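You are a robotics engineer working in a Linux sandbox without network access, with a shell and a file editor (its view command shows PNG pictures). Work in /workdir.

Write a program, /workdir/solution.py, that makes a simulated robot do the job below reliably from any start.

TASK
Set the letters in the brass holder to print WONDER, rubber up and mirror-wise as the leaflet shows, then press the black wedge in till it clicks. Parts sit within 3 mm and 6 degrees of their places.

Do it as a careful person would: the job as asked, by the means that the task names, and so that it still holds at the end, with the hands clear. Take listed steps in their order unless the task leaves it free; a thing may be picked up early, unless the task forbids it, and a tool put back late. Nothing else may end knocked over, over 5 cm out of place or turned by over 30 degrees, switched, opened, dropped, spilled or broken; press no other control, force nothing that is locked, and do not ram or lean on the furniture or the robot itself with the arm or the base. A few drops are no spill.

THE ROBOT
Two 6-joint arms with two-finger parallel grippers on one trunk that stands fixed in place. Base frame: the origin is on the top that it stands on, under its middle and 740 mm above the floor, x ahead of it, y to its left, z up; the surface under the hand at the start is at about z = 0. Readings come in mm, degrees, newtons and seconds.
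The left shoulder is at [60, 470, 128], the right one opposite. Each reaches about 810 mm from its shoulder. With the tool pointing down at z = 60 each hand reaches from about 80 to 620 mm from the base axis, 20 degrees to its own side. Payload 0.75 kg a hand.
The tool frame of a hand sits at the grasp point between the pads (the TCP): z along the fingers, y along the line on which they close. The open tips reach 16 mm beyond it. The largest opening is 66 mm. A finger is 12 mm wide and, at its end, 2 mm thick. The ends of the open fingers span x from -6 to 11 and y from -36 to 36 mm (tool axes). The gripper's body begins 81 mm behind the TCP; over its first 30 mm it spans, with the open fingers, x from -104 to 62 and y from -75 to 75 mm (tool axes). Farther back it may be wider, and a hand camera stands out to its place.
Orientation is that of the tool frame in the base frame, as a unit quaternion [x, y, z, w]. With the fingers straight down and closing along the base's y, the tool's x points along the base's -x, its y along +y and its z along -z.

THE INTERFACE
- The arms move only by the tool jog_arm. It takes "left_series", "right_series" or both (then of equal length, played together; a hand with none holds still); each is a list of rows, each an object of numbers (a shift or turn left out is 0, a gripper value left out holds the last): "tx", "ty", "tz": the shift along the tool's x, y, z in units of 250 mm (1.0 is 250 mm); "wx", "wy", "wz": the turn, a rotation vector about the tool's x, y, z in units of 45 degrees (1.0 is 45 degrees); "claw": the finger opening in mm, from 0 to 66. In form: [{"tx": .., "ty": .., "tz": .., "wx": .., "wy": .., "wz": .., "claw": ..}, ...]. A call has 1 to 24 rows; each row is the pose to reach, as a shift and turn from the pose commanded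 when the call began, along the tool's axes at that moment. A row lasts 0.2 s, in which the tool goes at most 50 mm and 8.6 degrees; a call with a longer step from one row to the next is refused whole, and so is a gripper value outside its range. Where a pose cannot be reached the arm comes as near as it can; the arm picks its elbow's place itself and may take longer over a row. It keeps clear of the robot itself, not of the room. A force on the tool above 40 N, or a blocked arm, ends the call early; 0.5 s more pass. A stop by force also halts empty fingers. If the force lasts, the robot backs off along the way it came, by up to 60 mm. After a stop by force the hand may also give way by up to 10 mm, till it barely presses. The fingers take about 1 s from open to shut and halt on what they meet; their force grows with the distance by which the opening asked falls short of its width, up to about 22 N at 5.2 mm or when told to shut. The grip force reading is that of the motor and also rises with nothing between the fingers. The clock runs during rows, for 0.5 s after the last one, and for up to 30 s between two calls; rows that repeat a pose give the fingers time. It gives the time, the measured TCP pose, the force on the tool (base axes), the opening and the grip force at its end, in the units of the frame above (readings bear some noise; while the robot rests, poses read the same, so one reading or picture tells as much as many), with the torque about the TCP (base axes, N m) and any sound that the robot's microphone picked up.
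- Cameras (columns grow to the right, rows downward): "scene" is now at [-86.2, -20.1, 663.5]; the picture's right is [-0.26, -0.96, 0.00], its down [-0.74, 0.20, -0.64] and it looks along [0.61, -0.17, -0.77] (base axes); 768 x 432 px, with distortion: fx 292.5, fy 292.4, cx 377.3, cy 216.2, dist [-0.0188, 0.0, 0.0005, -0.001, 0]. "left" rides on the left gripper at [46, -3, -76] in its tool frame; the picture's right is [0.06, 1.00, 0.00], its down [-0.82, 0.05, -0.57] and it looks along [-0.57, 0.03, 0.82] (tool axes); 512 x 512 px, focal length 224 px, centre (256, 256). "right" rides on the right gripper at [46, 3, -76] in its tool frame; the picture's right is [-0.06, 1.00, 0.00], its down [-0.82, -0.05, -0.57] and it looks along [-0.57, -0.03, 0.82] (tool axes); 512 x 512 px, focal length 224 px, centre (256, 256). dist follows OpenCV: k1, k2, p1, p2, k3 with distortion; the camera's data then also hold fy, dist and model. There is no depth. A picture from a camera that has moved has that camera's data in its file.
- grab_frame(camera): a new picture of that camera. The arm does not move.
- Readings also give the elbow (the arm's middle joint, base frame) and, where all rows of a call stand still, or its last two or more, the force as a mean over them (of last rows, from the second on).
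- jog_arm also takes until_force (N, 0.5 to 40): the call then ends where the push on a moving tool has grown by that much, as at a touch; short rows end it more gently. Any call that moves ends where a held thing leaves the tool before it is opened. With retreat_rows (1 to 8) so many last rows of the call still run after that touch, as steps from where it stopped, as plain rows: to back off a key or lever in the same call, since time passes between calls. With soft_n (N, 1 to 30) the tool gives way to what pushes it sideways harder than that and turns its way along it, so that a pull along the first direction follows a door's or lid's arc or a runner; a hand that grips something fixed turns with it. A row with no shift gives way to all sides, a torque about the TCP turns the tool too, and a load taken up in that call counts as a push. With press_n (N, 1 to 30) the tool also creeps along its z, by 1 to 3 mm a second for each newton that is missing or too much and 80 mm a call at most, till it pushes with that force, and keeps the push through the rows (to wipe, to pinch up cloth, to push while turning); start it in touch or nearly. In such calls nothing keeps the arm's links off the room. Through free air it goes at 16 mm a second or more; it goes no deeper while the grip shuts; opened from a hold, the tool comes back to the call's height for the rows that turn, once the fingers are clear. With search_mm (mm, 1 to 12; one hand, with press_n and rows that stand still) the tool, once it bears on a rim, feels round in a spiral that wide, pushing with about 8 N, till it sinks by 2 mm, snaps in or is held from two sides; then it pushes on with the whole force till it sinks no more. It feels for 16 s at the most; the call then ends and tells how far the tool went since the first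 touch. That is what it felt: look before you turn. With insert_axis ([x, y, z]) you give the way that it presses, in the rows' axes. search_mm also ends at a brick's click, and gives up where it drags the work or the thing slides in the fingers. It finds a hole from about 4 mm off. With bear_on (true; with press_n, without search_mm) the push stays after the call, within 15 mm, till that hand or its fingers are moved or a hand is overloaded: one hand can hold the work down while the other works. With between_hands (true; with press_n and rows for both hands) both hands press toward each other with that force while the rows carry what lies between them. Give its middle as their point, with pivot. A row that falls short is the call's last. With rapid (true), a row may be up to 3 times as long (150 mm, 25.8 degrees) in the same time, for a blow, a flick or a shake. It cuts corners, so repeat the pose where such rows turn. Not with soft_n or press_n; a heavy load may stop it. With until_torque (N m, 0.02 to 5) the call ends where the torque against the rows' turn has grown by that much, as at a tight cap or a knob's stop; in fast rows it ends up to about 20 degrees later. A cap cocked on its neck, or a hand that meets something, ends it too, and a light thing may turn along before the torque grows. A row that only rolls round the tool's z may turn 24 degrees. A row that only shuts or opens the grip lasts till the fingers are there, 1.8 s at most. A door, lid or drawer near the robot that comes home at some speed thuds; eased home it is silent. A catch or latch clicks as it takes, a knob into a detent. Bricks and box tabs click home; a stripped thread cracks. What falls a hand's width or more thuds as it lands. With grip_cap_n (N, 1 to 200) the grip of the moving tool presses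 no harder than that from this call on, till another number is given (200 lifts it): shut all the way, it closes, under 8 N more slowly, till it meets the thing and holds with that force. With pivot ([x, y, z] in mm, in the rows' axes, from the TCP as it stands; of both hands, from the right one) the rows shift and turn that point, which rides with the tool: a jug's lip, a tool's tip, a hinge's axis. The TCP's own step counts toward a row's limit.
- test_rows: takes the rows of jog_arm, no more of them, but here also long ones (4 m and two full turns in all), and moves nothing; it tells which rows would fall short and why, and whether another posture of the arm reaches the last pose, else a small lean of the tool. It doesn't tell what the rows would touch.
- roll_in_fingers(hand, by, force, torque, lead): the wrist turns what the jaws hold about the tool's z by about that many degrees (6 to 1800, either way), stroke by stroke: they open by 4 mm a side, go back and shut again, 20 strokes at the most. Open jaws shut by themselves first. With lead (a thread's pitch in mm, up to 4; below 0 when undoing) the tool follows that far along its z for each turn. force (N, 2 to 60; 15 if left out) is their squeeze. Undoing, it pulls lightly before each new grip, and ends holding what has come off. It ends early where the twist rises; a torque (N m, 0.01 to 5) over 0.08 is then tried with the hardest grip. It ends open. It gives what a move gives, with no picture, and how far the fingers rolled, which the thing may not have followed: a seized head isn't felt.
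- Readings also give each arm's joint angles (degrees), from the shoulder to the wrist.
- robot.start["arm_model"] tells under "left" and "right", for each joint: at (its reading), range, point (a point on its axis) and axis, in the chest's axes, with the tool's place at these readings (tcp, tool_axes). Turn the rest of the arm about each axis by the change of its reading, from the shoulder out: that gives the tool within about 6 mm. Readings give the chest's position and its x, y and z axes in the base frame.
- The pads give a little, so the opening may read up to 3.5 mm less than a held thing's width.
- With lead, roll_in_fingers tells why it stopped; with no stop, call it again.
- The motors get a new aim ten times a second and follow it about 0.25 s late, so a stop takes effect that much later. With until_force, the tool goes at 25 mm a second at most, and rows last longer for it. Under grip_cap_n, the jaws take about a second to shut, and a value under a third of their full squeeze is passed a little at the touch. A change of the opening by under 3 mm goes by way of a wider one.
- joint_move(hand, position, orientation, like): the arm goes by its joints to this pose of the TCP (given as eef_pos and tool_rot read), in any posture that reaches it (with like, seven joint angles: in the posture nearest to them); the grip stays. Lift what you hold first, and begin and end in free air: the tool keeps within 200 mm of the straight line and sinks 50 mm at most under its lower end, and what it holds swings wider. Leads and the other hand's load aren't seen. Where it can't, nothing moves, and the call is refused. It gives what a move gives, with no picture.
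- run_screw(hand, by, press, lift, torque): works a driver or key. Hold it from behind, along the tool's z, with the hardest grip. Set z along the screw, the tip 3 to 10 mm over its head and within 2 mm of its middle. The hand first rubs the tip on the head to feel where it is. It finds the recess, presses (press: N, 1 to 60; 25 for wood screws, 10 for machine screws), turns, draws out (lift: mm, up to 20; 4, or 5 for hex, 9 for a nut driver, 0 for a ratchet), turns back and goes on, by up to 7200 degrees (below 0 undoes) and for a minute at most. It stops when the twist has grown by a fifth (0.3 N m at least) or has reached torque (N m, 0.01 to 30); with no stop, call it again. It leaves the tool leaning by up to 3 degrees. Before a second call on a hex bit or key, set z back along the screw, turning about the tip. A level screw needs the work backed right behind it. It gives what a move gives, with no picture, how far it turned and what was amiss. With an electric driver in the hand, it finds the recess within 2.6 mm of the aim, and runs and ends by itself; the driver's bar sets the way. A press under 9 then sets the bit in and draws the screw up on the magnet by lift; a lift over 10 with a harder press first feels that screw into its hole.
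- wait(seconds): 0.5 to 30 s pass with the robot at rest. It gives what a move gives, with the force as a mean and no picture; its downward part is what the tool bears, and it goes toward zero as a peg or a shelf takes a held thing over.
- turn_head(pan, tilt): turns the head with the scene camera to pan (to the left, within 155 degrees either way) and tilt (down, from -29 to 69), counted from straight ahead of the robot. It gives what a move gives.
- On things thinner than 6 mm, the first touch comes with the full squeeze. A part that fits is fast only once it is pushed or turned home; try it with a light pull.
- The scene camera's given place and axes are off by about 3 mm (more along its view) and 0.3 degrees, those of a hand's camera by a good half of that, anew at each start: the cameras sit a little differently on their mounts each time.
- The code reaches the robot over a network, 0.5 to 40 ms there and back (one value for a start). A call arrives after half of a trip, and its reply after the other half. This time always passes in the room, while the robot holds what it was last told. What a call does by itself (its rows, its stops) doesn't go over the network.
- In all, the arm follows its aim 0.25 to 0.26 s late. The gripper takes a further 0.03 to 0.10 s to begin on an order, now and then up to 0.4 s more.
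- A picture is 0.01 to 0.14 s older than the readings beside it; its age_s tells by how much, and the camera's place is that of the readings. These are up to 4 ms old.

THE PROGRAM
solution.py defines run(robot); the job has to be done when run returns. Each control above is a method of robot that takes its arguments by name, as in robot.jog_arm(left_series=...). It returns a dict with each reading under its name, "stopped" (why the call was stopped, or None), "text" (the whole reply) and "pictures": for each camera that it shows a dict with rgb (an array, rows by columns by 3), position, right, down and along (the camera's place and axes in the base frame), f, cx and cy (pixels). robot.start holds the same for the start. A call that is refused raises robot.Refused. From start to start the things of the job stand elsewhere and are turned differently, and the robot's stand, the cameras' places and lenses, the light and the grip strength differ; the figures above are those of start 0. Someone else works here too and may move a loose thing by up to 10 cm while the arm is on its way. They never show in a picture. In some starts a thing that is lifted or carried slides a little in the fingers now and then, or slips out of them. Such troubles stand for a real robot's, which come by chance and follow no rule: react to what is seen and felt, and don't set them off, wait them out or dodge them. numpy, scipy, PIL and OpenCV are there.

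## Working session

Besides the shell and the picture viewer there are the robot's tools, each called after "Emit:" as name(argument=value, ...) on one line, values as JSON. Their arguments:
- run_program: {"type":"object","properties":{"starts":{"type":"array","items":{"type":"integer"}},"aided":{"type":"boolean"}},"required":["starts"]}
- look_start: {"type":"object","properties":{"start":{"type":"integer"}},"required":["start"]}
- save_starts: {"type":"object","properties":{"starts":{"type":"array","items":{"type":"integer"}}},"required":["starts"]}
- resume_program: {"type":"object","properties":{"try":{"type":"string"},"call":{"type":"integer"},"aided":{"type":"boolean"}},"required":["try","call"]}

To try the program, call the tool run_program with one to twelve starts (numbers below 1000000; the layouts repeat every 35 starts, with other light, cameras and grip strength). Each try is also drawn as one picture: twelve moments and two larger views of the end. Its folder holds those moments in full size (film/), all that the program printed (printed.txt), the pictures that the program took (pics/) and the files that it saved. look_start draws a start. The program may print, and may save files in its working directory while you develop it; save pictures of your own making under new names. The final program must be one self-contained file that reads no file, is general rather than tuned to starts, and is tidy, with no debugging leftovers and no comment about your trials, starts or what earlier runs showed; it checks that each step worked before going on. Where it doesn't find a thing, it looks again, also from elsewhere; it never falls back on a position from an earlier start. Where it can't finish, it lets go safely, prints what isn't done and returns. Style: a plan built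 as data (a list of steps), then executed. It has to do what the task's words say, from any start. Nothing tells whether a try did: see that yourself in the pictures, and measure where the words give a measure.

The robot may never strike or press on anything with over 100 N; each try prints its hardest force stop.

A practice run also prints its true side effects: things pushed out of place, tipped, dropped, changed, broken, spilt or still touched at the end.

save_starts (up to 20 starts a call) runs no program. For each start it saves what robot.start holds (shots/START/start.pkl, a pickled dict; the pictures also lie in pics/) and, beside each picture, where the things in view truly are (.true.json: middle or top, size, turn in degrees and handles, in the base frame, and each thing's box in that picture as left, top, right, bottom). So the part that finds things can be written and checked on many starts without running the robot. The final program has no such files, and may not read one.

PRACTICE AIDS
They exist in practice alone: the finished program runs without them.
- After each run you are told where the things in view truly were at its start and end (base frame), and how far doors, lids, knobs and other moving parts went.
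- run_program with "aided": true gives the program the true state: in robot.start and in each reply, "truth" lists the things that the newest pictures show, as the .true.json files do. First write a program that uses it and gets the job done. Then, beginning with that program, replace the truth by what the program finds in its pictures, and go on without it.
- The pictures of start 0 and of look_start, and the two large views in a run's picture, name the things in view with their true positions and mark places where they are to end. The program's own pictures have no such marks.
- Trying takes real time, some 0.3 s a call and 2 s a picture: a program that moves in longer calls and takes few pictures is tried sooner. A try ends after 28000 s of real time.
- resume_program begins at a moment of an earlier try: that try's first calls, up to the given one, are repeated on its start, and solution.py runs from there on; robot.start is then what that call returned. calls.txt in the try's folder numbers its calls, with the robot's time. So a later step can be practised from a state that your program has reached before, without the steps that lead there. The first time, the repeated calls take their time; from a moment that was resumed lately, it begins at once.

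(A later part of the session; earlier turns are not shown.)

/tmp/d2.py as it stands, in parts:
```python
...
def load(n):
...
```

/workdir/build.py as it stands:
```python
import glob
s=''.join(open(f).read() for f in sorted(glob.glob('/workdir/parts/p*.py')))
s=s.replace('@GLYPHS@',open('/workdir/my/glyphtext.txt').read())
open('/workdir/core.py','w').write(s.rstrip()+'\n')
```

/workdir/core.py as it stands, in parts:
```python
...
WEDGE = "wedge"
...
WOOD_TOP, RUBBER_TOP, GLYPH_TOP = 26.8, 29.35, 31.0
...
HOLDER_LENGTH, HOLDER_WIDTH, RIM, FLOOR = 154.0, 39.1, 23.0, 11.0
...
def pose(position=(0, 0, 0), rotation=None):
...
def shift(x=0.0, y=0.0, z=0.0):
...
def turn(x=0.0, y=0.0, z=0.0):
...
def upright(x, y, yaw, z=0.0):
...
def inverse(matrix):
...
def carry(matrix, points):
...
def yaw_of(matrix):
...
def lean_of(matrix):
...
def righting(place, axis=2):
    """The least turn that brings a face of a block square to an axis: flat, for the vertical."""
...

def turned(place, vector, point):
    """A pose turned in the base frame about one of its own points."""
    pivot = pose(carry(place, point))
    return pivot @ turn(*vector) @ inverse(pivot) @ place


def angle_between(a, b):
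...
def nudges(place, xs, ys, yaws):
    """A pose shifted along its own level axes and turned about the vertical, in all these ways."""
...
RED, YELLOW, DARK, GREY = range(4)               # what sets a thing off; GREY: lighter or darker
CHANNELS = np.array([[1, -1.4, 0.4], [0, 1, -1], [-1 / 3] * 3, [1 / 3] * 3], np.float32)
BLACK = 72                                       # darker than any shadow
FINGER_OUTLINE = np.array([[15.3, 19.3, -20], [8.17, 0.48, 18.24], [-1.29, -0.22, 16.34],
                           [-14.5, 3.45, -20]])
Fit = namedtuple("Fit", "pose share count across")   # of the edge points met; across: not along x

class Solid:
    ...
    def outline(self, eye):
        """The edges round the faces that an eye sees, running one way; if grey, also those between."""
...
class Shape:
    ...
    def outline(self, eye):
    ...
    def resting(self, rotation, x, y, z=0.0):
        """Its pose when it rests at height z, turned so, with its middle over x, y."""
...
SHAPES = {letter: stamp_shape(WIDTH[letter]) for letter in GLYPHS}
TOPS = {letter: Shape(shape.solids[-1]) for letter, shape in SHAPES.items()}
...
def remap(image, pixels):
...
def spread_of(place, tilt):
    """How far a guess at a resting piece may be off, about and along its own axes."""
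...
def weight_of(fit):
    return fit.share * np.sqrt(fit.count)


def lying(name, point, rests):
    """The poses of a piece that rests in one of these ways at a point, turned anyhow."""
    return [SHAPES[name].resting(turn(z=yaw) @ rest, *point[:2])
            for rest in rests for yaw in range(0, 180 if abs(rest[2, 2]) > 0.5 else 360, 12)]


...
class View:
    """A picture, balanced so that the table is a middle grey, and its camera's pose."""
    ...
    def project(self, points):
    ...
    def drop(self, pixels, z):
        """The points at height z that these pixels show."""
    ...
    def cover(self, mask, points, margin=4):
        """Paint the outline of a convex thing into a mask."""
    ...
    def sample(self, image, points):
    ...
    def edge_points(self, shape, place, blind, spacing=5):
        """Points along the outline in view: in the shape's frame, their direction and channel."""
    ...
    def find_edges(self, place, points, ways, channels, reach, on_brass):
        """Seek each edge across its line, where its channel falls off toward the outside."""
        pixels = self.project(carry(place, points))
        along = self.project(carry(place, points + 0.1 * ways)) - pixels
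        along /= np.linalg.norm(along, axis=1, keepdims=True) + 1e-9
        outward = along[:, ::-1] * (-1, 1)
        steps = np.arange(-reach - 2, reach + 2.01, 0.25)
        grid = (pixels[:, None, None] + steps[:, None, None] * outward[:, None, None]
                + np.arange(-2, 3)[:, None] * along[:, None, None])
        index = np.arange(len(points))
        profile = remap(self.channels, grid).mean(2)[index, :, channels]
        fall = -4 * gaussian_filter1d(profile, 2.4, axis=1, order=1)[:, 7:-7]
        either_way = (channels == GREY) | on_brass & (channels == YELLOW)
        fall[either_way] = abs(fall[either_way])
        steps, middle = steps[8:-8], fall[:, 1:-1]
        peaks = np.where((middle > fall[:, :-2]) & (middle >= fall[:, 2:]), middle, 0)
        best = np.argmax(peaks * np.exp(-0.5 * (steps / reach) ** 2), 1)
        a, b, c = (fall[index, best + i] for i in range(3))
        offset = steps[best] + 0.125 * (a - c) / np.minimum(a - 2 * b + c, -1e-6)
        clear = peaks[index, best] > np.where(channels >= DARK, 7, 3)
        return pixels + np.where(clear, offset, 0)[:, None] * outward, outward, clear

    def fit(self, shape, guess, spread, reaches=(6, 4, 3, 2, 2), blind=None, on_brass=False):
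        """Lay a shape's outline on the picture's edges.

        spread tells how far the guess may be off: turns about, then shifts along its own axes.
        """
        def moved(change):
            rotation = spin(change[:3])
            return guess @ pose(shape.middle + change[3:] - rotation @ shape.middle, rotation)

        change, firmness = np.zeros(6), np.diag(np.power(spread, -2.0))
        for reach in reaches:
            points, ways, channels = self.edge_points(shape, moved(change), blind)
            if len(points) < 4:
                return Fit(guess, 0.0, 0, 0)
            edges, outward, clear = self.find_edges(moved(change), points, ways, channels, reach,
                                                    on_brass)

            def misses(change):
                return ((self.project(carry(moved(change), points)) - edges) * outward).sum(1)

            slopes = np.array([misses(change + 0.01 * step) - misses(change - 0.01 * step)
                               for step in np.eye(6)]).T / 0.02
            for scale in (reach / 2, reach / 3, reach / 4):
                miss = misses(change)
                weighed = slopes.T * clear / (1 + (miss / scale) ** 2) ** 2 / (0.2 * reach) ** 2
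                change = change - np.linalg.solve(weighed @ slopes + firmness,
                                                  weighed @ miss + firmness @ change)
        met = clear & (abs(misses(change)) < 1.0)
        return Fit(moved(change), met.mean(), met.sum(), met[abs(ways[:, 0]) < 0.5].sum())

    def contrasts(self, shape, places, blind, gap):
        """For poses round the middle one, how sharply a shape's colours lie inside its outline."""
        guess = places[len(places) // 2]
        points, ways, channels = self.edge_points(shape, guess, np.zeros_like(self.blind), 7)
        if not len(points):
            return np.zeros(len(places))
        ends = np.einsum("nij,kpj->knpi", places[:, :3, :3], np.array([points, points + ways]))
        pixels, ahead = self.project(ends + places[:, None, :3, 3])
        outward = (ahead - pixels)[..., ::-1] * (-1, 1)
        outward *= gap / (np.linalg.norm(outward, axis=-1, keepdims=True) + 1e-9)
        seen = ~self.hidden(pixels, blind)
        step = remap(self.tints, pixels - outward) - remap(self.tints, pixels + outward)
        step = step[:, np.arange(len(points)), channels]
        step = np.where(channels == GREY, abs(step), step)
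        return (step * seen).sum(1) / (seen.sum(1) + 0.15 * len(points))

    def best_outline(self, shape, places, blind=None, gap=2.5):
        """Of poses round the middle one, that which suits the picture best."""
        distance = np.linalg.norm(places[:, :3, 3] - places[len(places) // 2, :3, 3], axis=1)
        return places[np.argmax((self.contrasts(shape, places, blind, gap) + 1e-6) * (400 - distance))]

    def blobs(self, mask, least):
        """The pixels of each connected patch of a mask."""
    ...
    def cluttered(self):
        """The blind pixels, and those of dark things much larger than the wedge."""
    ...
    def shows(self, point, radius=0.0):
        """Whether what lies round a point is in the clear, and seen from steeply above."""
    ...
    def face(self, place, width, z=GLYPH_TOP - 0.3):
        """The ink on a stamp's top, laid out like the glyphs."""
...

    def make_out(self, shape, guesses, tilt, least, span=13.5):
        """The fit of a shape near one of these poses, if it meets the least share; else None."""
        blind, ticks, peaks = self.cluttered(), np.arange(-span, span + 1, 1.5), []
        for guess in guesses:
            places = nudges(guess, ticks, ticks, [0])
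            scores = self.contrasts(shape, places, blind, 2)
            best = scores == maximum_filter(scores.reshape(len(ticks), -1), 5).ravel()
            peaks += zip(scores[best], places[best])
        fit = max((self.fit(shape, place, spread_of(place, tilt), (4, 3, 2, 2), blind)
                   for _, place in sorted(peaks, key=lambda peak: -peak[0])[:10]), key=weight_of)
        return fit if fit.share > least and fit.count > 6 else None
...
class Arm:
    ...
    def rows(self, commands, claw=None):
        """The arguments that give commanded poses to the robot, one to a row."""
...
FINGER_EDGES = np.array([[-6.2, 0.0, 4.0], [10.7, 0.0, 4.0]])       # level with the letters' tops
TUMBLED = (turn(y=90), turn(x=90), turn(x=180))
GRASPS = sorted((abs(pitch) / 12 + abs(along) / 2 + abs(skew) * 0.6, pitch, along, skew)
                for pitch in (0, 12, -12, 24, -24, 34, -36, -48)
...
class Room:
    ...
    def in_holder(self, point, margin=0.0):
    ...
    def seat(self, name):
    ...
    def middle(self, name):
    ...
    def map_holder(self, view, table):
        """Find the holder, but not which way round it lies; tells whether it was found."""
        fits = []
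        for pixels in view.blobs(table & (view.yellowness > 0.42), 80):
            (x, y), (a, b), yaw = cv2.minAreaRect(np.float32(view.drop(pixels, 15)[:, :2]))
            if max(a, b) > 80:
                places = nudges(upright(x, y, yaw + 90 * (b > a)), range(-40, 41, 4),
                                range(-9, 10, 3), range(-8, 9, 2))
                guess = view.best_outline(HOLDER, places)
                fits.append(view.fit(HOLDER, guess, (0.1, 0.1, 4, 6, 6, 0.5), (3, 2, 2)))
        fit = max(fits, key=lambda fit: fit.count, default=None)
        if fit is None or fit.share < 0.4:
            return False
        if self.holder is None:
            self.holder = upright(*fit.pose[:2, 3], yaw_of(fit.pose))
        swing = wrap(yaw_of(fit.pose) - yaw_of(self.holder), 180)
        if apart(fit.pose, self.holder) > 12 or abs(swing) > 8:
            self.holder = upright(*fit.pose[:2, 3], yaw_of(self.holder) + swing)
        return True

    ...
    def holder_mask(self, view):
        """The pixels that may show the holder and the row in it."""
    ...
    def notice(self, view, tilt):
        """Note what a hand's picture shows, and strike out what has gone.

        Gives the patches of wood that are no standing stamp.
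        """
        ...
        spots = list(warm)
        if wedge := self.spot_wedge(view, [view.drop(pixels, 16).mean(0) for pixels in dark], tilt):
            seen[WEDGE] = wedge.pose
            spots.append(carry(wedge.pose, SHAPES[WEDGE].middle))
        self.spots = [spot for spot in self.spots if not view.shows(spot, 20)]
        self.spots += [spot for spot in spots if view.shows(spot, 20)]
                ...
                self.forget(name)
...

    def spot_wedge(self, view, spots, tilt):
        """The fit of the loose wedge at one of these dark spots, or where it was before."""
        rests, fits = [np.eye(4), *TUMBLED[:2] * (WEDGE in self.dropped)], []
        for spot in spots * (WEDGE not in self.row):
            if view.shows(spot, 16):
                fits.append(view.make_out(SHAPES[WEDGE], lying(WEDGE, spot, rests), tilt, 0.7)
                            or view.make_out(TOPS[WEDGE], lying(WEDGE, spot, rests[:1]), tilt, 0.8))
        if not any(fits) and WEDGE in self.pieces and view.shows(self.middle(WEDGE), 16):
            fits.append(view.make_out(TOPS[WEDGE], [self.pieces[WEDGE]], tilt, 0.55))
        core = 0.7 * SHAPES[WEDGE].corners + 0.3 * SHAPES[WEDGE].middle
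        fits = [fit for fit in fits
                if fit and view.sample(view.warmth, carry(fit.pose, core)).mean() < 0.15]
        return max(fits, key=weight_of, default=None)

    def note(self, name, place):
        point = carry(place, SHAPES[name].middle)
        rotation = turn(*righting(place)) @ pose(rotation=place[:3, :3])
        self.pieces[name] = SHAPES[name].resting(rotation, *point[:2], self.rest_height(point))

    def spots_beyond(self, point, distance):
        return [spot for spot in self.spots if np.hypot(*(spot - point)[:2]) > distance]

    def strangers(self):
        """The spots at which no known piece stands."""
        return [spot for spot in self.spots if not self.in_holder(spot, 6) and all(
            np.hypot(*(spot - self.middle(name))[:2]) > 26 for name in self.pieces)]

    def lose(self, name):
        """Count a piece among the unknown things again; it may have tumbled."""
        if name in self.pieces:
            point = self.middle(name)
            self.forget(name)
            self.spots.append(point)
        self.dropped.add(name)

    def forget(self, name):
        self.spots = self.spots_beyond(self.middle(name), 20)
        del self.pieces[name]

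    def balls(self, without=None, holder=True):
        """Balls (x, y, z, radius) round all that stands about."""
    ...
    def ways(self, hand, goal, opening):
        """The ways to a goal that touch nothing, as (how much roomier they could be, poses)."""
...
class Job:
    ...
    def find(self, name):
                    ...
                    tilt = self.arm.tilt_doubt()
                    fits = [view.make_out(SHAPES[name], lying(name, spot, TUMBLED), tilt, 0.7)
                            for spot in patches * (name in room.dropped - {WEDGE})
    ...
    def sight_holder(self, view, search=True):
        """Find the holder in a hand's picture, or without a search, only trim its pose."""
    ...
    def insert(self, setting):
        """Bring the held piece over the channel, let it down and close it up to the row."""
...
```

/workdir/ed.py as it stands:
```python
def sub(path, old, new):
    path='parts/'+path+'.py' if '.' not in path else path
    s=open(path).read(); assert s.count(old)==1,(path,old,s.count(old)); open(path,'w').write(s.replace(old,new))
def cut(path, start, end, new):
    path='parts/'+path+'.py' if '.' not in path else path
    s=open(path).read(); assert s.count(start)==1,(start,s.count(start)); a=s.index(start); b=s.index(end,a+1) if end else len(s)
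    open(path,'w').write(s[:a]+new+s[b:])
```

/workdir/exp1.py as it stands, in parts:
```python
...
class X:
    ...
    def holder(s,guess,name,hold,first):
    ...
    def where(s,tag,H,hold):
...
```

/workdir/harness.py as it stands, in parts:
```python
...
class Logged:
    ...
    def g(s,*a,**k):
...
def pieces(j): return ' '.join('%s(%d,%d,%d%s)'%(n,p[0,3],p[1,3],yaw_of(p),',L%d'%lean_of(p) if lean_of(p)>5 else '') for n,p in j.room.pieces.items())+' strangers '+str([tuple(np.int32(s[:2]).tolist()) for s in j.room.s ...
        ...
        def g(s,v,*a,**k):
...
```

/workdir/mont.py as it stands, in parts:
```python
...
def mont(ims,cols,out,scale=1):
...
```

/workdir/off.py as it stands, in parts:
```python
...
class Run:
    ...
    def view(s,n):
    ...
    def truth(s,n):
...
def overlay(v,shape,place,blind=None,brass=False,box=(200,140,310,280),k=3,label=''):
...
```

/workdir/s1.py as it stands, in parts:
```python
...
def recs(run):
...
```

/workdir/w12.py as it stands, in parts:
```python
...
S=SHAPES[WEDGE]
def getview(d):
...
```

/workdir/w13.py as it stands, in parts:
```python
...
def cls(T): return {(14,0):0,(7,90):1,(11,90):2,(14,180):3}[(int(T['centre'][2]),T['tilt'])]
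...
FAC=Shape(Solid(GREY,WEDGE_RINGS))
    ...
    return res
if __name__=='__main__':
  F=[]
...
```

```bash
cd /workdir; cat >> w14.py <<'E'
import collections
for name,f in (('weight',lambda R:R[:,2]*np.sqrt(R[:,3])),('miss',lambda R:-R[:,4]-0.0005*R[:,5]**2),('mix.2',lambda R:-R[:,4]-0.2*R[:,7]-0.0005*R[:,5]**2),('mix.4',lambda R:-R[:,4]-0.4*R[:,7]-0.0005*R[:,5]**2)):
    G=collections.OrderedDict()
    for run,n,dist,k,yaw,R in F:
        if k in(1,2):
            i=np.argmax(f(R)); a=(R[i,9]-yaw+180)%360-180
            G.setdefault((run,k,yaw),[]).append(('+' if abs(a-90)<25 else '-' if abs(a+90)<25 else '?') if R[i,0]==k else 'x')
    print(name,' '.join(f'{k[1]}:'+''.join(v) for k,v in G.items()))
E
python3 w14.py | tail -4; cat > w15.py <<'E'
from w13 import *
F={(f[0],f[1]):f for f in pickle.load(open('my/wedgefeat.pkl','rb'))}
want=[tuple(a.split(':')) for a in sys.argv[1:]]; ims=[]
for d,c in zip(D,C):
    if (d[0],str(d[1])) in want:
        v=getview(d); R=F[d[:2]][5]; sc=-R[:,4]-0.2*R[:,7]-0.0005*R[:,5]**2; k=cls(d[5]); i=np.argmax(sc); j=np.argmax(sc-100*(R[:,0]!=k))
        p=np.int32(v.project(carry(c[i][3][0],S.middle))); x0,y0=np.clip(p-40,0,432); v.rgb=v.rgb*1.6
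        for q in (i,j): ims.append(overlay(v,FAC,c[q][3][0],box=(x0,y0,x0+80,y0+80),k=4,label='%d m%.2f u%.1f z%.0f'%tuple(R[q,[0,4,7,5]])))
mont(ims,4,'my/m1.png',1)
E
python3 w15.py 29.1:98 29.1:145 29.19:76 29.19:116 27.48:223
```

```text
weight 2:++++-+++x+ 2:-- 1:???? 1:??????+? 1:?-? 1:??? 1:???? 1:??? 2:++++ 1:???? 1:?????? 2:+++ 1:???? 1:?? 1:????????? 1:??? 1:??? 1:??????? 2:+++ 1:??????????? 1:x??--?? 2:++++ 1:???? 1:?? 1:?? 2:+
miss 2:++++++++x+ 2:-- 1:???? 1:???????? 1:??? 1:??? 1:???? 1:??? 2:++++ 1:???? 1:?????? 2:+++ 1:???? 1:?? 1:????????? 1:??? 1:??? 1:??????x 2:+++ 1:??????????? 1:x????x? 2:++++ 1:???? 1:?? 1:?? 2:+
mix.2 2:++++x+++x+ 2:-- 1:???? 1:???????? 1:??? 1:??? 1:???? 1:??? 2:++++ 1:???? 1:?????+ 2:+++ 1:???? 1:?? 1:????????? 1:??? 1:??? 1:??????? 2:+++ 1:??????????? 1:x??x??? 2:++++ 1:???? 1:?? 1:?? 2:+
mix.4 2:++++x+++x+ 2:-- 1:???? 1:???????? 1:??? 1:??? 1:???? 1:??? 2:++++ 1:???? 1:?????+ 2:+++ 1:???? 1:?? 1:????????? 1:??? 1:??? 1:??????? 2:+++ 1:??????????? 1:x??x??? 2:++++ 1:???? 1:?? 1:?? 2:+
```

View /workdir/my/m1.png

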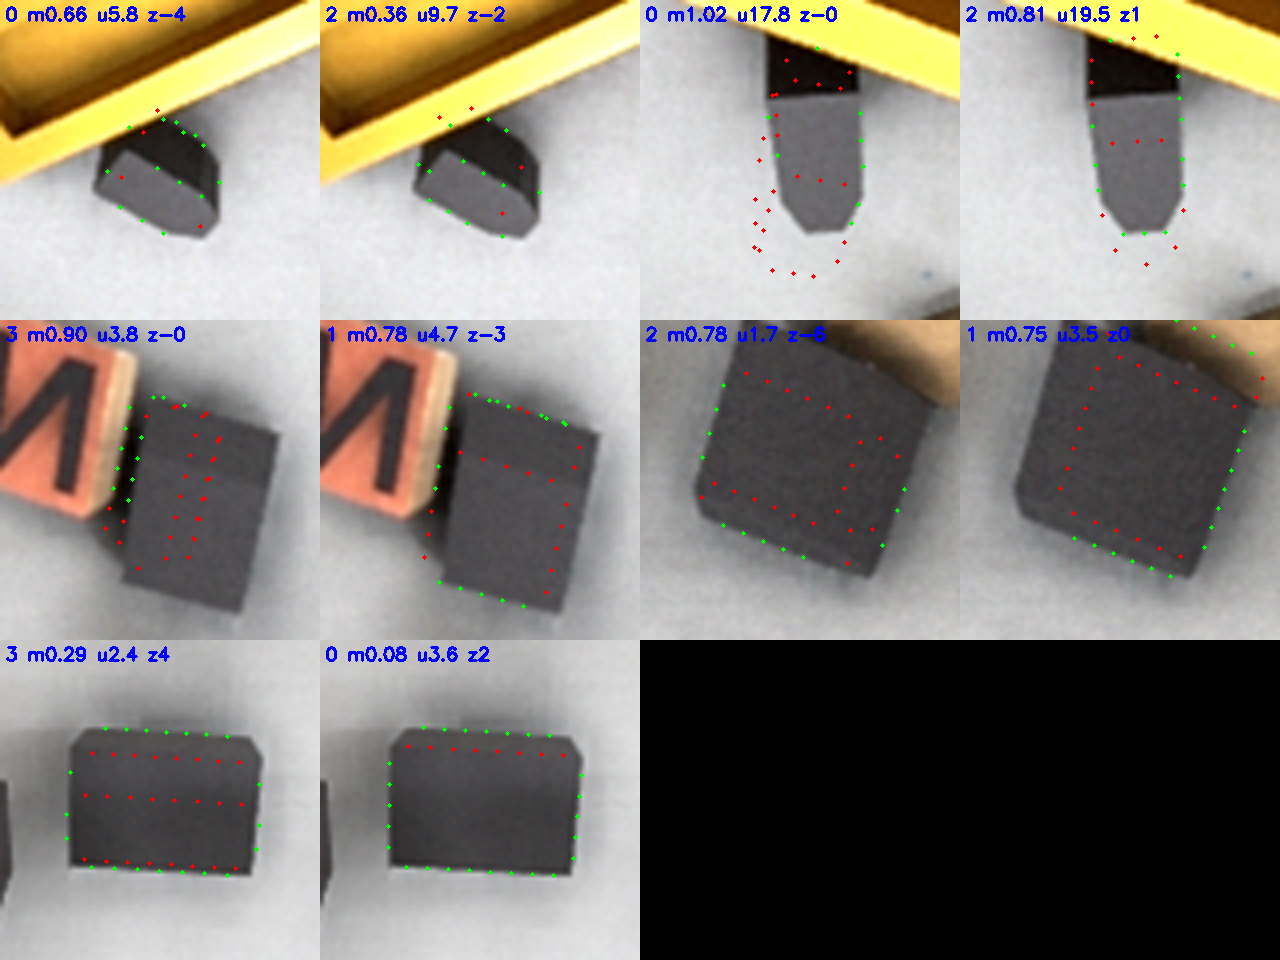

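```bash
cd /workdir; cat > w14.py <<'E'
import pickle,numpy as np,collections
np.set_printoptions(suppress=True,precision=2,linewidth=200)
F=pickle.load(open('my/wedgefeat.pkl','rb'))
def sym(k,h,yaw):
    a=(h-yaw+90*(k==1)+180)%360-180
    return '+' if abs(a-90)<25 else '-' if abs(a+90)<25 else '?'
for name,f in (('weight',lambda R:R[:,2]*np.sqrt(R[:,3])),('miss',lambda R:-R[:,4]),('miss z',lambda R:-R[:,4]-0.0005*R[:,5]**2),('mix.05',lambda R:-R[:,4]-0.05*R[:,7]-0.0005*R[:,5]**2),('mix.2',lambda R:-R[:,4]-0.2*R[:,7]-0.0005*R[:,5]**2)):
    G=collections.OrderedDict()
    for run,n,dist,k,yaw,R in F:
        if k in(1,2):
            i=np.argmax(f(R))
            G.setdefault((run,k,yaw),[]).append(sym(k,R[i,9],yaw) if R[i,0]==k else 'x')
    print(name,' '.join(f'{k[1]}:'+''.join(v) for k,v in G.items()))
f=lambda R:-R[:,4]-0.0005*R[:,5]**2
M=collections.defaultdict(list)
for run,n,dist,k,yaw,R in F:
    s=f(R); i=np.argmax(s); other=[(R[j,0]!=R[i,0]) or (R[i,0] in(1,2) and abs((R[j,9]-R[i,9]+180)%360-180)>40) for j in range(len(R))]
    M[k].append((-s[i],s[i]-s[other].max()))
for k in M: print(k,len(M[k]),'best',np.percentile([m[0] for m in M[k]],[10,50,90]),'margin',np.percentile([m[1] for m in M[k]],[5,10,25,50]))
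E
python3 w14.py
```

```text
weight 2:++++-+++x+ 2:-- 1:+-+- 1:-+-++-?+ 1:+?- 1:+-+ 1:+--+ 1:--- 2:++++ 1:+-+? 1:--++-+ 2:+++ 1:-+++ 1:+- 1:-+-+-++++ 1:+++ 1:--+ 1:+-+-+-+ 2:+++ 1:-----+++--+ 1:x--??+- 2:++++ 1:+-++ 1:-- 1:+- 2:+
miss 2:++++++++x+ 2:-- 1:+-++ 1:-+-+++++ 1:+-+ 1:--- 1:+?-+ 1:--- 2:++++ 1:--+? 1:++++-+ 2:+++ 1:++++ 1:-- 1:-+-+-?-+- 1:+++ 1:--- 1:+-+-+-+ 2:+++ 1:--+++++++++ 1:x--+xx- 2:++++ 1:+-++ 1:-- 1:+- 2:+
miss z 2:++++++++x+ 2:-- 1:+-++ 1:++-+++++ 1:+-+ 1:--- 1:+?-+ 1:--- 2:++++ 1:---? 1:++++-+ 2:+++ 1:++++ 1:-- 1:-+-+-+-+- 1:+++ 1:--- 1:+-+-++x 2:+++ 1:--++-++++++ 1:x--++x- 2:++++ 1:++++ 1:-- 1:+- 2:+
mix.05 2:++++++++x? 2:-- 1:++++ 1:++++++++ 1:+-+ 1:--- 1:+?-+ 1:--- 2:++++ 1:---? 1:++++-+ 2:+++ 1:++++ 1:-- 1:-+-+-+-+- 1:+++ 1:--- 1:+++-+++ 2:+++ 1:+++++++++++ 1:x--xxx- 2:++++ 1:++++ 1:-- 1:-- 2:+
mix.2 2:++++x+++x+ 2:-- 1:++++ 1:++++++++ 1:+++ 1:--- 1:+--+ 1:--- 2:++++ 1:---? 1:++++-? 2:+++ 1:++++ 1:+- 1:-+-+-+-+- 1:+++ 1:--- 1:+++-+++ 2:+++ 1:+++++++++++ 1:x--x--- 2:++++ 1:++++ 1:-- 1:-- 2:+
0 74 best [0.05 0.07 0.37] margin [0.12 0.15 0.2  0.22]
2 27 best [0.1  0.44 0.68] margin [0.08 0.09 0.14 0.18]
1 89 best [0.11 0.38 0.61] margin [0.01 0.01 0.02 0.06]
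3 5 best [0.07 0.09 0.46] margin [0.05 0.07 0.11 0.12]
```

```bash
cd /workdir; cat > w15.py <<'E'
from w13 import *
F={(f[0],f[1]):f for f in pickle.load(open('my/wedgefeat.pkl','rb'))}
ims=[]
for d,c in list(zip(D,C))[int(sys.argv[1])::int(sys.argv[2])]:
    if c and cls(d[5]) in (1,2) and len(ims)<20:
        v=getview(d); R=F[d[:2]][5]; sc=-R[:,4]-0.05*R[:,7]-0.0005*R[:,5]**2; i=np.argmax(sc)
        p=np.int32(v.project(carry(c[i][3][0],S.middle))); x0,y0=np.clip(p-35,0,442); v.rgb=v.rgb*1.6
        ims.append(overlay(v,FAC,c[i][3][0],box=(x0,y0,x0+70,y0+70),k=4,label='%s:%d m%.2f z%.0f'%(d[0],d[1],*R[i,[4,5]])))
mont(ims,5,'my/m1.png',1)
E
python3 w15.py 1 6
```

```text
(no output)
```

View /workdir/my/m1.png

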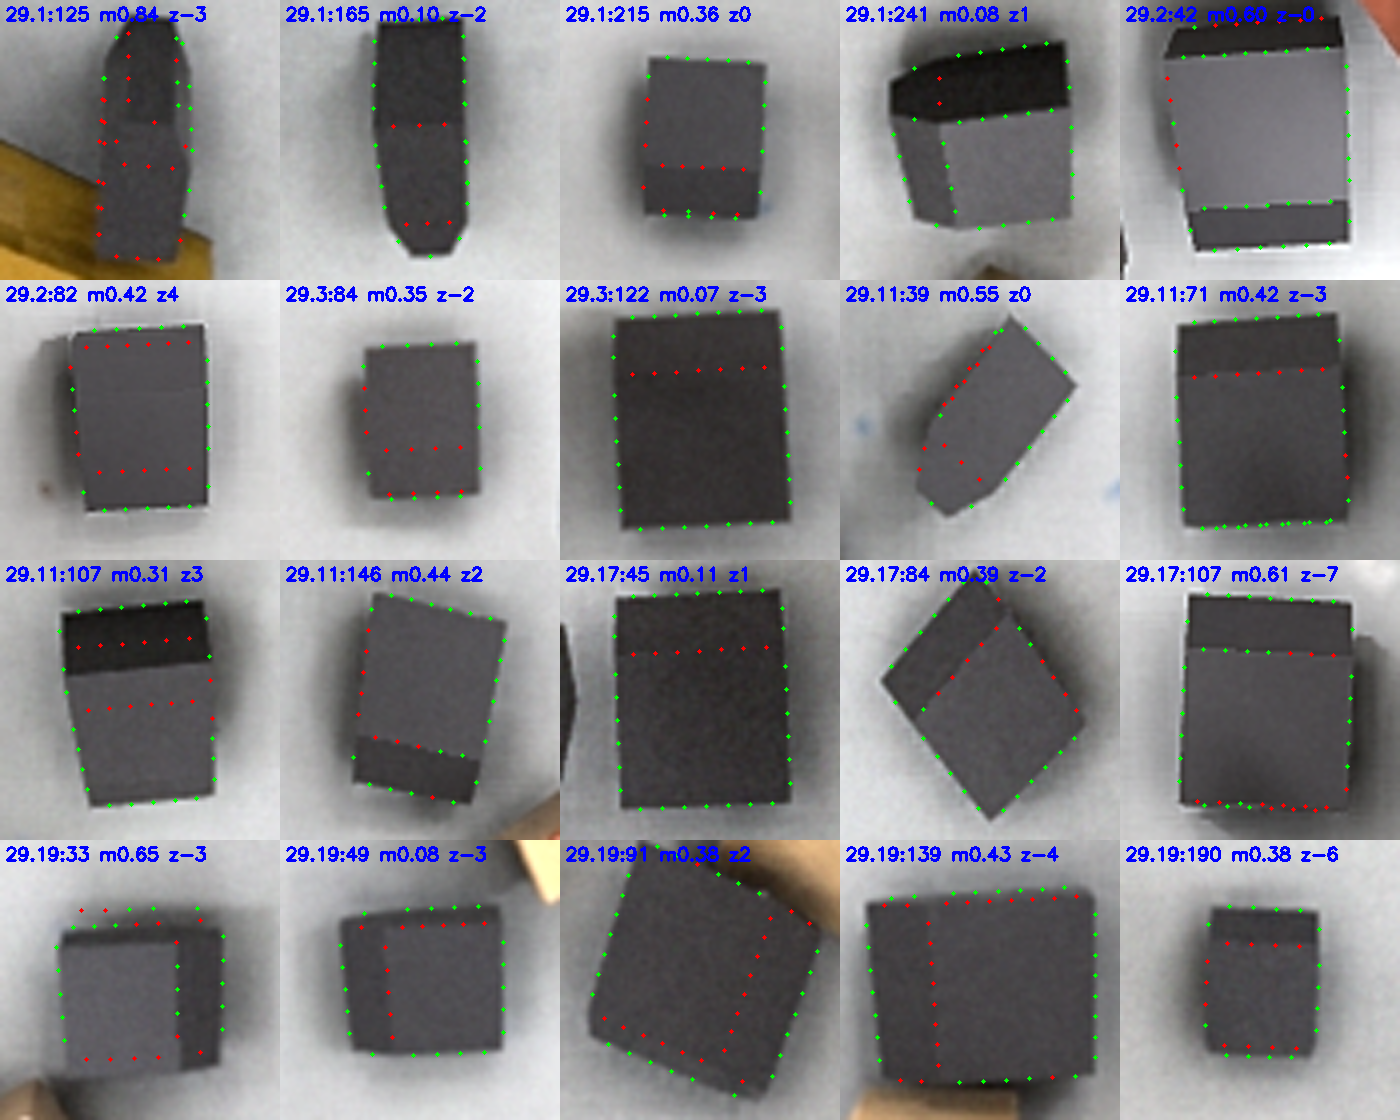

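```bash
cd /workdir; cat > w16.py <<'E'
from w13 import *
import core,inspect,textwrap
src=textwrap.dedent(inspect.getsource(View.find_edges)).replace('np.where(channels >= DARK, 7, 3)','np.where(channels == DARK, 7, THR[0])'); core.THR=[3]; exec(src,core.__dict__); View.find_edges=core.find_edges
def feats(a):
    d,c=a
    if c is None: return None
    v=getview(d); rows=[]; seen=[]
    for k,sc,p,f in c:
        f=Fit(*f)
        if any(angle_between(f.pose,q)<2 and np.linalg.norm((f.pose-q)[:3,3])<1 for q in seen): continue
        seen.append(f.pose)
        core.THR[0]=3; g=v.fit(FAC,f.pose,spread_of(f.pose,d[4]),(2,2),v.blind); row=[k,np.degrees(np.arctan2(g.pose[1,2],g.pose[0,2])),carry(g.pose,S.corners)[:,2].min(),g.share,g.count]
        for pose_ in (f.pose,g.pose):
          for thr in (1.5,3,7):
            core.THR[0]=thr; pts,ways,ch=v.edge_points(FAC,pose_,v.blind,3); e,o,cl=v.find_edges(pose_,pts,ways,ch,2,False)
            miss=np.where(cl,np.minimum(abs(((v.project(carry(pose_,pts))-e)*o).sum(1)),1),1); row+=[miss.mean(),len(miss)]
        rows.append(row)
    return (d[0],d[1],d[6],cls(d[5]),d[5]['yaw'],np.array(rows))
if __name__=='__main__':
    with Pool(2) as P: F=[f for f in P.map(feats,list(zip(D,C)),chunksize=10) if f]
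    pickle.dump(F,open('my/wedgefeat2.pkl','wb'))
E
time python3 w16.py; cat > w17.py <<'E'
import pickle,numpy as np,collections
F=pickle.load(open('my/wedgefeat2.pkl','rb'))
def sym(k,h,yaw):
    a=(h-yaw+90*(k==1)+180)%360-180
    return '+' if abs(a-90)<25 else '-' if abs(a+90)<25 else '?'
def test(name,f):
    G=collections.OrderedDict(); bad=collections.Counter()
    for run,n,dist,k,yaw,R in F:
        i=np.argmax(f(R))
        if k in(1,2): G.setdefault((run,k,yaw),[]).append(sym(k,R[i,1],yaw) if R[i,0]==k else 'x')
        elif R[i,0]!=k: bad[k,int(R[i,0])]+=1
    print(name,'minority',sum(len(v)-max(v.count('+'),v.count('-')) for v in G.values()),dict(bad),' '.join(''.join(v) for k,v in G.items()) if 'S' in name else '')
test('weight S',lambda R:R[:,3]*np.sqrt(R[:,4]))
for j,nm in enumerate(['raw1.5','raw3','raw7','re1.5','re3','re7']):
    c=5+2*j
    test(nm+' mean',lambda R:-R[:,c])
    test(nm+' sum.7',lambda R:(0.7-R[:,c])*R[:,c+1])
    test(nm+' sum.9',lambda R:(0.9-R[:,c])*R[:,c+1])
    test(nm+' sqrt'+' S'*(j==4),lambda R:(1-R[:,c])*np.sqrt(R[:,c+1]))
E
python3 w17.py
```

```text
weight S minority 25 {(0, 1): 3, (3, 0): 1, (3, 2): 1} x+++++x+++ -- ++++ ++++++++ +++ --+ +--+ --- ++x+ ---? +-++-+ x+x ++++ +- ++-++++-- +++ -++ +++-+++ +x+ ++-++++++++ x--?xx- ++x+ +++? -- -- +
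raw1.5 mean minority 15 {(3, 0): 2} 
raw1.5 sum.7 minority 13 {(3, 2): 1} 
raw1.5 sum.9 minority 13 {(0, 1): 3, (3, 2): 1} 
raw1.5 sqrt minority 13 {(3, 0): 1, (3, 2): 1} 
raw3 mean minority 15 {(3, 0): 3} 
raw3 sum.7 minority 15 {(3, 0): 2} 
raw3 sum.9 minority 15 {(0, 1): 2, (3, 2): 1} 
raw3 sqrt minority 15 {(3, 0): 2} 
raw7 mean minority 25 {(3, 0): 3} 
raw7 sum.7 minority 22 {(3, 0): 3} 
raw7 sum.9 minority 21 {(3, 0): 2, (0, 1): 1} 
raw7 sqrt minority 21 {(3, 0): 2} 
re1.5 mean minority 17 {(3, 0): 2} 
re1.5 sum.7 minority 15 {(0, 1): 1, (3, 0): 1} 
re1.5 sum.9 minority 14 {(0, 1): 11} 
re1.5 sqrt minority 14 {(0, 1): 1, (3, 0): 1} 
re3 mean minority 17 {(3, 0): 2, (3, 2): 1} 
re3 sum.7 minority 16 {(0, 1): 1, (3, 0): 2} 
re3 sum.9 minority 17 {(0, 1): 3} 
re3 sqrt S minority 16 {(0, 1): 1, (3, 0): 1} ++++++x+++ x- ++++ ++++++++ +++ --- +-++ --- ++++ ---? +-++-x +++ ++++ -- -+-?-++-- +++ --- +++?+++ +++ +++++++++++ x--x?x- ++++ ++++ -- -- +
re7 mean minority 25 {(3, 0): 3} 
re7 sum.7 minority 23 {(3, 0): 3} 
re7 sum.9 minority 21 {(3, 0): 1, (0, 1): 2} 
re7 sqrt minority 21 {(3, 0): 3} 
real	0m51.835s
user	1m20.107s
sys	0m1.345s
```

```bash
cd /workdir; cat > s2.py <<'E'
from s1 import *
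for run in '28.2 28.8 28.14 28.20'.split():
    for r,n,v,room,name,T in list(recs(run))[::2]:
        c=np.int32(v.project(np.array(T['centre'])+(0,0,5))); sl=np.s_[c[1]-6:c[1]+7,c[0]-6:c[0]+7]
        m=room.holder_mask(v)&(v.blind==0)
        print(run,n,'wood y %.2f r %.2f w %.2f'%tuple(np.median(a[sl]) for a in (v.yellowness,v.redness,v.warmth)),'hist',np.histogram(v.yellowness[m],np.arange(0,1.01,.1))[0])
E
python3 s2.py
```

```text
28.2 140 wood y 0.21 r 0.11 w 0.41 hist [4718 2700 1744  658  890 3764 1035    0    0    0]
28.2 144 wood y 0.20 r 0.11 w 0.41 hist [6309 4726 2292  811 1037 5431 2085    0    0    0]
28.2 148 wood y 0.19 r 0.10 w 0.37 hist [7399 3987 2826 1163 1430 5543 1586    0    0    0]
28.8 112 wood y 0.17 r 0.44 w 0.67 hist [3168 2503 1525  721  894 5329  144    0    0    0]
28.8 116 wood y 0.16 r 0.44 w 0.66 hist [3240 3254 3764  886 1156 7865  543    0    0    0]
28.8 123 wood y 0.17 r 0.46 w 0.70 hist [3871 2963 2019  743  858 6586  448    0    0    0]
28.14 60 wood y 0.22 r 0.09 w 0.40 hist [4451 1344 1986  855 1296 6941 1877    0    0    0]
28.14 64 wood y 0.24 r 0.09 w 0.42 hist [ 7538  1623  2796  1381  1577 11439  2046     0     0     0]
28.14 69 wood y 0.22 r 0.09 w 0.40 hist [ 6171  1569  2626   986  1704 12019  2419     0     0     0]
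28.20 65 wood y 0.27 r 0.12 w 0.50 hist [2737 1146 2266  723  948 6254 1238    0    0    0]
28.20 69 wood y 0.27 r 0.12 w 0.50 hist [ 6930  2069  4193   926  1285 11353   881     0     0     0]
28.20 74 wood y 0.26 r 0.12 w 0.48 hist [ 4338  1708  3179  1057  1222 10437  1711     8     0     0]
```

```bash
cd /workdir; cat > /tmp/e1.py <<'E'
import sys; sys.path.insert(0,'/workdir')
from ed import *
# ---- vision
sub('p2','Fit = namedtuple("Fit", "pose share count across")   # of the edge points met; across: not along x',
 '# Of the edge points: the share met, their count, those not on lines along x, and the mean miss.\nFit = namedtuple("Fit", "pose share count across miss")')
sub('p2','return Fit(guess, 0.0, 0, 0)','return Fit(guess, 0.0, 0, 0, FAR)')
sub('p2','''        met = clear & (abs(misses(change)) < 1.0)
        return Fit(moved(change), met.mean(), met.sum(), met[abs(ways[:, 0]) < 0.5].sum())
''','''        miss = np.where(clear, np.minimum(abs(misses(change)), FAR), FAR)
        met = miss < 1.0
        return Fit(moved(change), met.mean(), met.sum(), met[abs(ways[:, 0]) < 0.5].sum(),
                   miss.mean())
''')
sub('p2','BLACK = 72                                       # darker than any shadow\n','BLACK = 72                                       # darker than any shadow\nFAR = 1.5                                        # pixels by which an edge is missed altogether\n')
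sub('p2','    return fit.share * np.sqrt(fit.count)\n','    return (FAR - fit.miss) * fit.count ** 0.2\n')
sub('p2','''    def contrasts(self, shape, places, blind, gap):
        """For poses round the middle one, how sharply a shape's colours lie inside its outline."""
''','''    def contrasts(self, shape, places, blind, gap, tints):
        """For poses round the middle one, how sharply a shape's colours lie inside its outline."""
''')
sub('p2','remap(self.tints, pixels - outward) - remap(self.tints, pixels + outward)','remap(tints, pixels - outward) - remap(tints, pixels + outward)')
sub('p2','''        return places[np.argmax((self.contrasts(shape, places, blind, gap) + 1e-6) * (400 - distance))]
''','''        scores = self.contrasts(shape, places, blind, gap, self.tints)
        return places[np.argmax((scores + 1e-6) * (400 - distance))]
''')
cut('p2','    def make_out(self',None,'''    def make_out(self, shape, guesses, tilt, least, span=13.5, on_brass=False):
        """The fit of a piece near one of these poses, if it meets the least share; else None."""
        blind, ticks, peaks = self.cluttered(), np.arange(-span, span + 1, 1.5), []
        tints = self.tints.copy()
        tints[self.yellowness > BRASS, YELLOW] = 0
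        for guess in guesses:
            places = nudges(guess, ticks, ticks, [0])
            scores = self.contrasts(shape, places, blind, 2, tints)
            best = scores == maximum_filter(scores.reshape(len(ticks), -1), 5).ravel()
            peaks += zip(scores[best], places[best])
        fits = [self.fit(shape, place, spread_of(place, tilt), (4, 3, 2, 2), blind, on_brass)
                for _, place in sorted(peaks, key=lambda peak: -peak[0])[:10]]
        fit = max(fits, key=weight_of)
        return fit if fit.share > least and fit.count > 6 else None
''')
sub('p2','FAR = 1.5  ','BRASS = 0.42                                     # yellower than any wood\nFAR = 1.5  ')
sub('p4','view.yellowness > 0.42','view.yellowness > BRASS')
sub('p2','''def lying(name, point, rests):
    """The poses of a piece that rests in one of these ways at a point, turned anyhow."""
    return [SHAPES[name].resting(turn(z=yaw) @ rest, *point[:2])
''','''def lying(name, point, rests, z=0.0):
    """The poses of a piece that rests in one of these ways at a point, turned anyhow."""
    return [SHAPES[name].resting(turn(z=yaw) @ rest, *point[:2], z)
''')
sub('p1','''def turned(place''','''def askew(place):
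    """Whether a block rests on no face."""
    return np.linalg.norm(righting(place)) > 0.1


def turned(place''')
# ---- room
sub('p4','TUMBLED = (turn(y=90), turn(x=90), turn(x=180))\n','''RESTS = (np.eye(4), turn(y=90), turn(x=90), turn(x=180))             # upright, then tumbled
ROLLED = [turn(x=roll) @ rest for rest in (np.eye(4), turn(z=90), turn(y=90), turn(y=-90))
          for roll in range(0, 360 if rest[2, 2] > 0.5 else 180, 15)]    # an edge along the holder
''')
sub('p5','lying(name, spot, TUMBLED)','lying(name, spot, RESTS[1:])')
cut('p4','    def spot_wedge(self','    def note(self','''    def spot_wedge(self, view, spots, tilt):
        """The pose of the loose wedge at one of these dark spots, or where it was before."""
        before, fits = self.pieces.get(WEDGE), []
        rests, least = (RESTS, 0.6) if WEDGE in self.dropped else (RESTS[:1], 0.7)
        for spot in spots * (WEDGE not in self.row):
            if view.shows(spot, 16):
                found = [view.make_out(SHAPES[WEDGE], lying(WEDGE, spot, [rest]), tilt, least)
                         for rest in rests]
                fits += found if any(found) else [
                    view.make_out(TOPS[WEDGE], lying(WEDGE, spot, rests[:1]), tilt, 0.8)]
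        if not any(fits) and before is not None and view.shows(self.middle(WEDGE), 16):
            fits.append(view.make_out(TOPS[WEDGE], [before], tilt, 0.55))
        core = 0.7 * SHAPES[WEDGE].corners + 0.3 * SHAPES[WEDGE].middle
        fits = [fit for fit in fits
                if fit and view.sample(view.warmth, carry(fit.pose, core)).mean() < 0.15]
        if not fits:
            return None
        place = max(fits, key=weight_of).pose
        if before is not None and abs(place[2, 0]) > 0.9 and place[:3, 2] @ before[:3, 2] < -0.9:
            return turned(place, (0, 0, 180), SHAPES[WEDGE].middle)      # the taper barely shows
        return place

    def spot_stray(self, view, name):
        """The pose of a piece that has fallen onto the holder or against it, or None."""
        row, tops = np.zeros_like(view.blind), np.zeros_like(view.blind)
        for letter in self.row:
            view.cover(row, carry(self.seat(letter), SHAPES[letter].corners))
            view.cover(tops, carry(self.seat(letter), TOPS[letter].corners), 0)
        if name == WEDGE:
            odd = (view.grey < BLACK + 15) & (view.warmth < 0.15)
        else:
            odd = (view.warmth > 0.3) & (view.redness > 0.05) & (view.yellowness < BRASS)
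            odd &= (row == 0) | (tops > 0) & (view.redness < 0.2)
        odd = np.uint8(odd & (view.blind == 0))
        fits, table = [], self.holder[2, 3]
        for pixels in view.blobs(cv2.morphologyEx(odd, cv2.MORPH_OPEN, np.ones((7, 7))), 150):
            for z in table + np.array([0, FLOOR, RIM, FLOOR + GLYPH_TOP]):
                x, y, _ = view.drop(pixels, z + 16).mean(0)
                if self.in_holder((x, y, 0), 30 if z == table else 0):
                    guesses = lying(name, (x, y), RESTS, z) + [SHAPES[name].resting(
                        turn(z=yaw_of(self.holder)) @ rest, x, y, z) for rest in ROLLED]
                    fits.append(view.make_out(SHAPES[name], guesses, 6, 0.6, 7.5, on_brass=True))
        fit = max(filter(None, fits), key=weight_of, default=None)
        return fit and shift(z=-table) @ fit.pose

''')
sub('p4','''        if wedge := self.spot_wedge(view, [view.drop(pixels, 16).mean(0) for pixels in dark], tilt):
            seen[WEDGE] = wedge.pose
            spots.append(carry(wedge.pose, SHAPES[WEDGE].middle))
''','''        wedge = self.spot_wedge(view, [view.drop(pixels, 16).mean(0) for pixels in dark], tilt)
        if wedge is not None:
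            seen[WEDGE] = wedge
            spots.append(carry(wedge, SHAPES[WEDGE].middle))
''')
E
python3 /tmp/e1.py && python3 build.py && cat > s3.py <<'E'
from s1 import *
ims=[]
for run in sys.argv[1:]:
    for r,n,v,room,name,T in recs(run):
        if T is None: continue
        H=r.truth(n).get('brass letter holder')
        if n!=[q for q in pickle.load(open(f'runs/{r.run}/rec.pkl','rb')) if q[1]=='stray'][0][0]:
            j=Job.__new__(Job); j.room=room; j.arm=r.arms[r.hand]; j.held=None; j.level=lambda v,p,s:p
            try: j.sight_holder(v)
            except Trouble as t: print('no holder'); continue
        t=time.time(); p=room.spot_stray(v,name); t=time.time()-t
        Ht=H and upright(*H['centre'][:2],H['yaw'])
        if p is None: print(run,n,'none',H and carry(inverse(Ht),T['centre'])); continue
        p=shift(z=room.holder[2,3])@p; rel=inverse(room.holder)@p
        print(run,n,'mid',carry(rel,SHAPES[name].middle),'true',H and carry(inverse(Ht),T['centre']),'lean %.0f true %d'%(lean_of(p),T['tilt']),'low %.1f'%carry(rel,SHAPES[name].corners)[:,2].min(),'t %.1f'%t)
        c=np.int32(v.project(carry(p,SHAPES[name].middle))); x0,y0=np.clip(c-50,0,412)
        ims.append(overlay(v,SHAPES[name],p,brass=True,box=(x0,y0,x0+100,y0+100),k=3,label=f'{run}:{n}'))
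mont(ims,5,'my/m1.png',1)
E
python3 s3.py 28.2 28.8 28.14 28.20
```

```text
28.2 140 mid [42.  -2.3 27.9] true [42.  -2.9 29. ] lean 52 true 52 low 10.1 t 3.7
28.2 142 mid [43.5  3.5 11.1] true [42.  -2.9 29. ] lean 80 true 52 low -3.3 t 2.0
28.2 144 mid [42.1  0.3 25.9] true [42.  -2.9 29. ] lean 60 true 52 low 9.2 t 4.0
28.2 146 mid [41.6  0.4 25.8] true [42.  -2.9 29. ] lean 62 true 52 low 9.1 t 4.1
28.2 148 mid [42.2 -1.9 30.1] true [42.  -2.9 29. ] lean 52 true 52 low 12.3 t 2.1
28.8 112 mid [17.1  1.3 34.1] true [17.6  2.  29. ] lean 59 true 56 low 16.8 t 1.9
28.8 114 mid [18.4 -0.5 25.9] true [17.6  2.  29. ] lean 64 true 56 low 9.4 t 2.1
no holder
28.8 119 mid [18.2  0.9 41.3] true [17.6  2.  29. ] lean 57 true 56 low 24.8 t 1.9
28.8 123 mid [17.4  2.  32.6] true [17.6  2.  29. ] lean 57 true 56 low 15.2 t 1.8
28.14 60 mid [-17.4   0.3  24.3] true [-16.   -0.7  22. ] lean 93 true 90 low 10.4 t 1.8
28.14 62 mid [-19.8  -0.2  58.9] true [-16.   -0.7  22. ] lean 175 true 90 low 43.3 t 2.0
28.14 64 mid [-16.4   1.3  23.9] true [-16.   -0.7  22. ] lean 86 true 90 low 11.5 t 4.4
28.14 66 mid [-16.9  -0.5  22.9] true [-16.   -0.7  22. ] lean 90 true 90 low 9.8 t 2.0
28.14 69 mid [-16.8  -1.9  24.9] true [-16.   -0.7  22. ] lean 90 true 90 low 13.6 t 2.0
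28.20 65 mid [-21.    0.6  59. ] true [-23.2  -2.   24. ] lean 91 true 90 low 49.8 t 1.8
28.20 67 mid [-24.1  -1.8  26.1] true [-23.2  -2.   24. ] lean 91 true 90 low 13.1 t 2.1
28.20 69 mid [-22.4  -1.9  24.6] true [-23.2  -2.   24. ] lean 86 true 90 low 11.0 t 2.4
28.20 72 mid [-23.6  -1.7  30.9] true [-23.2  -2.   24. ] lean 90 true 90 low 17.6 t 2.0
28.20 74 mid [-27.4   0.   59.3] true [-23.2  -2.   24. ] lean 93 true 90 low 48.8 t 4.9
```

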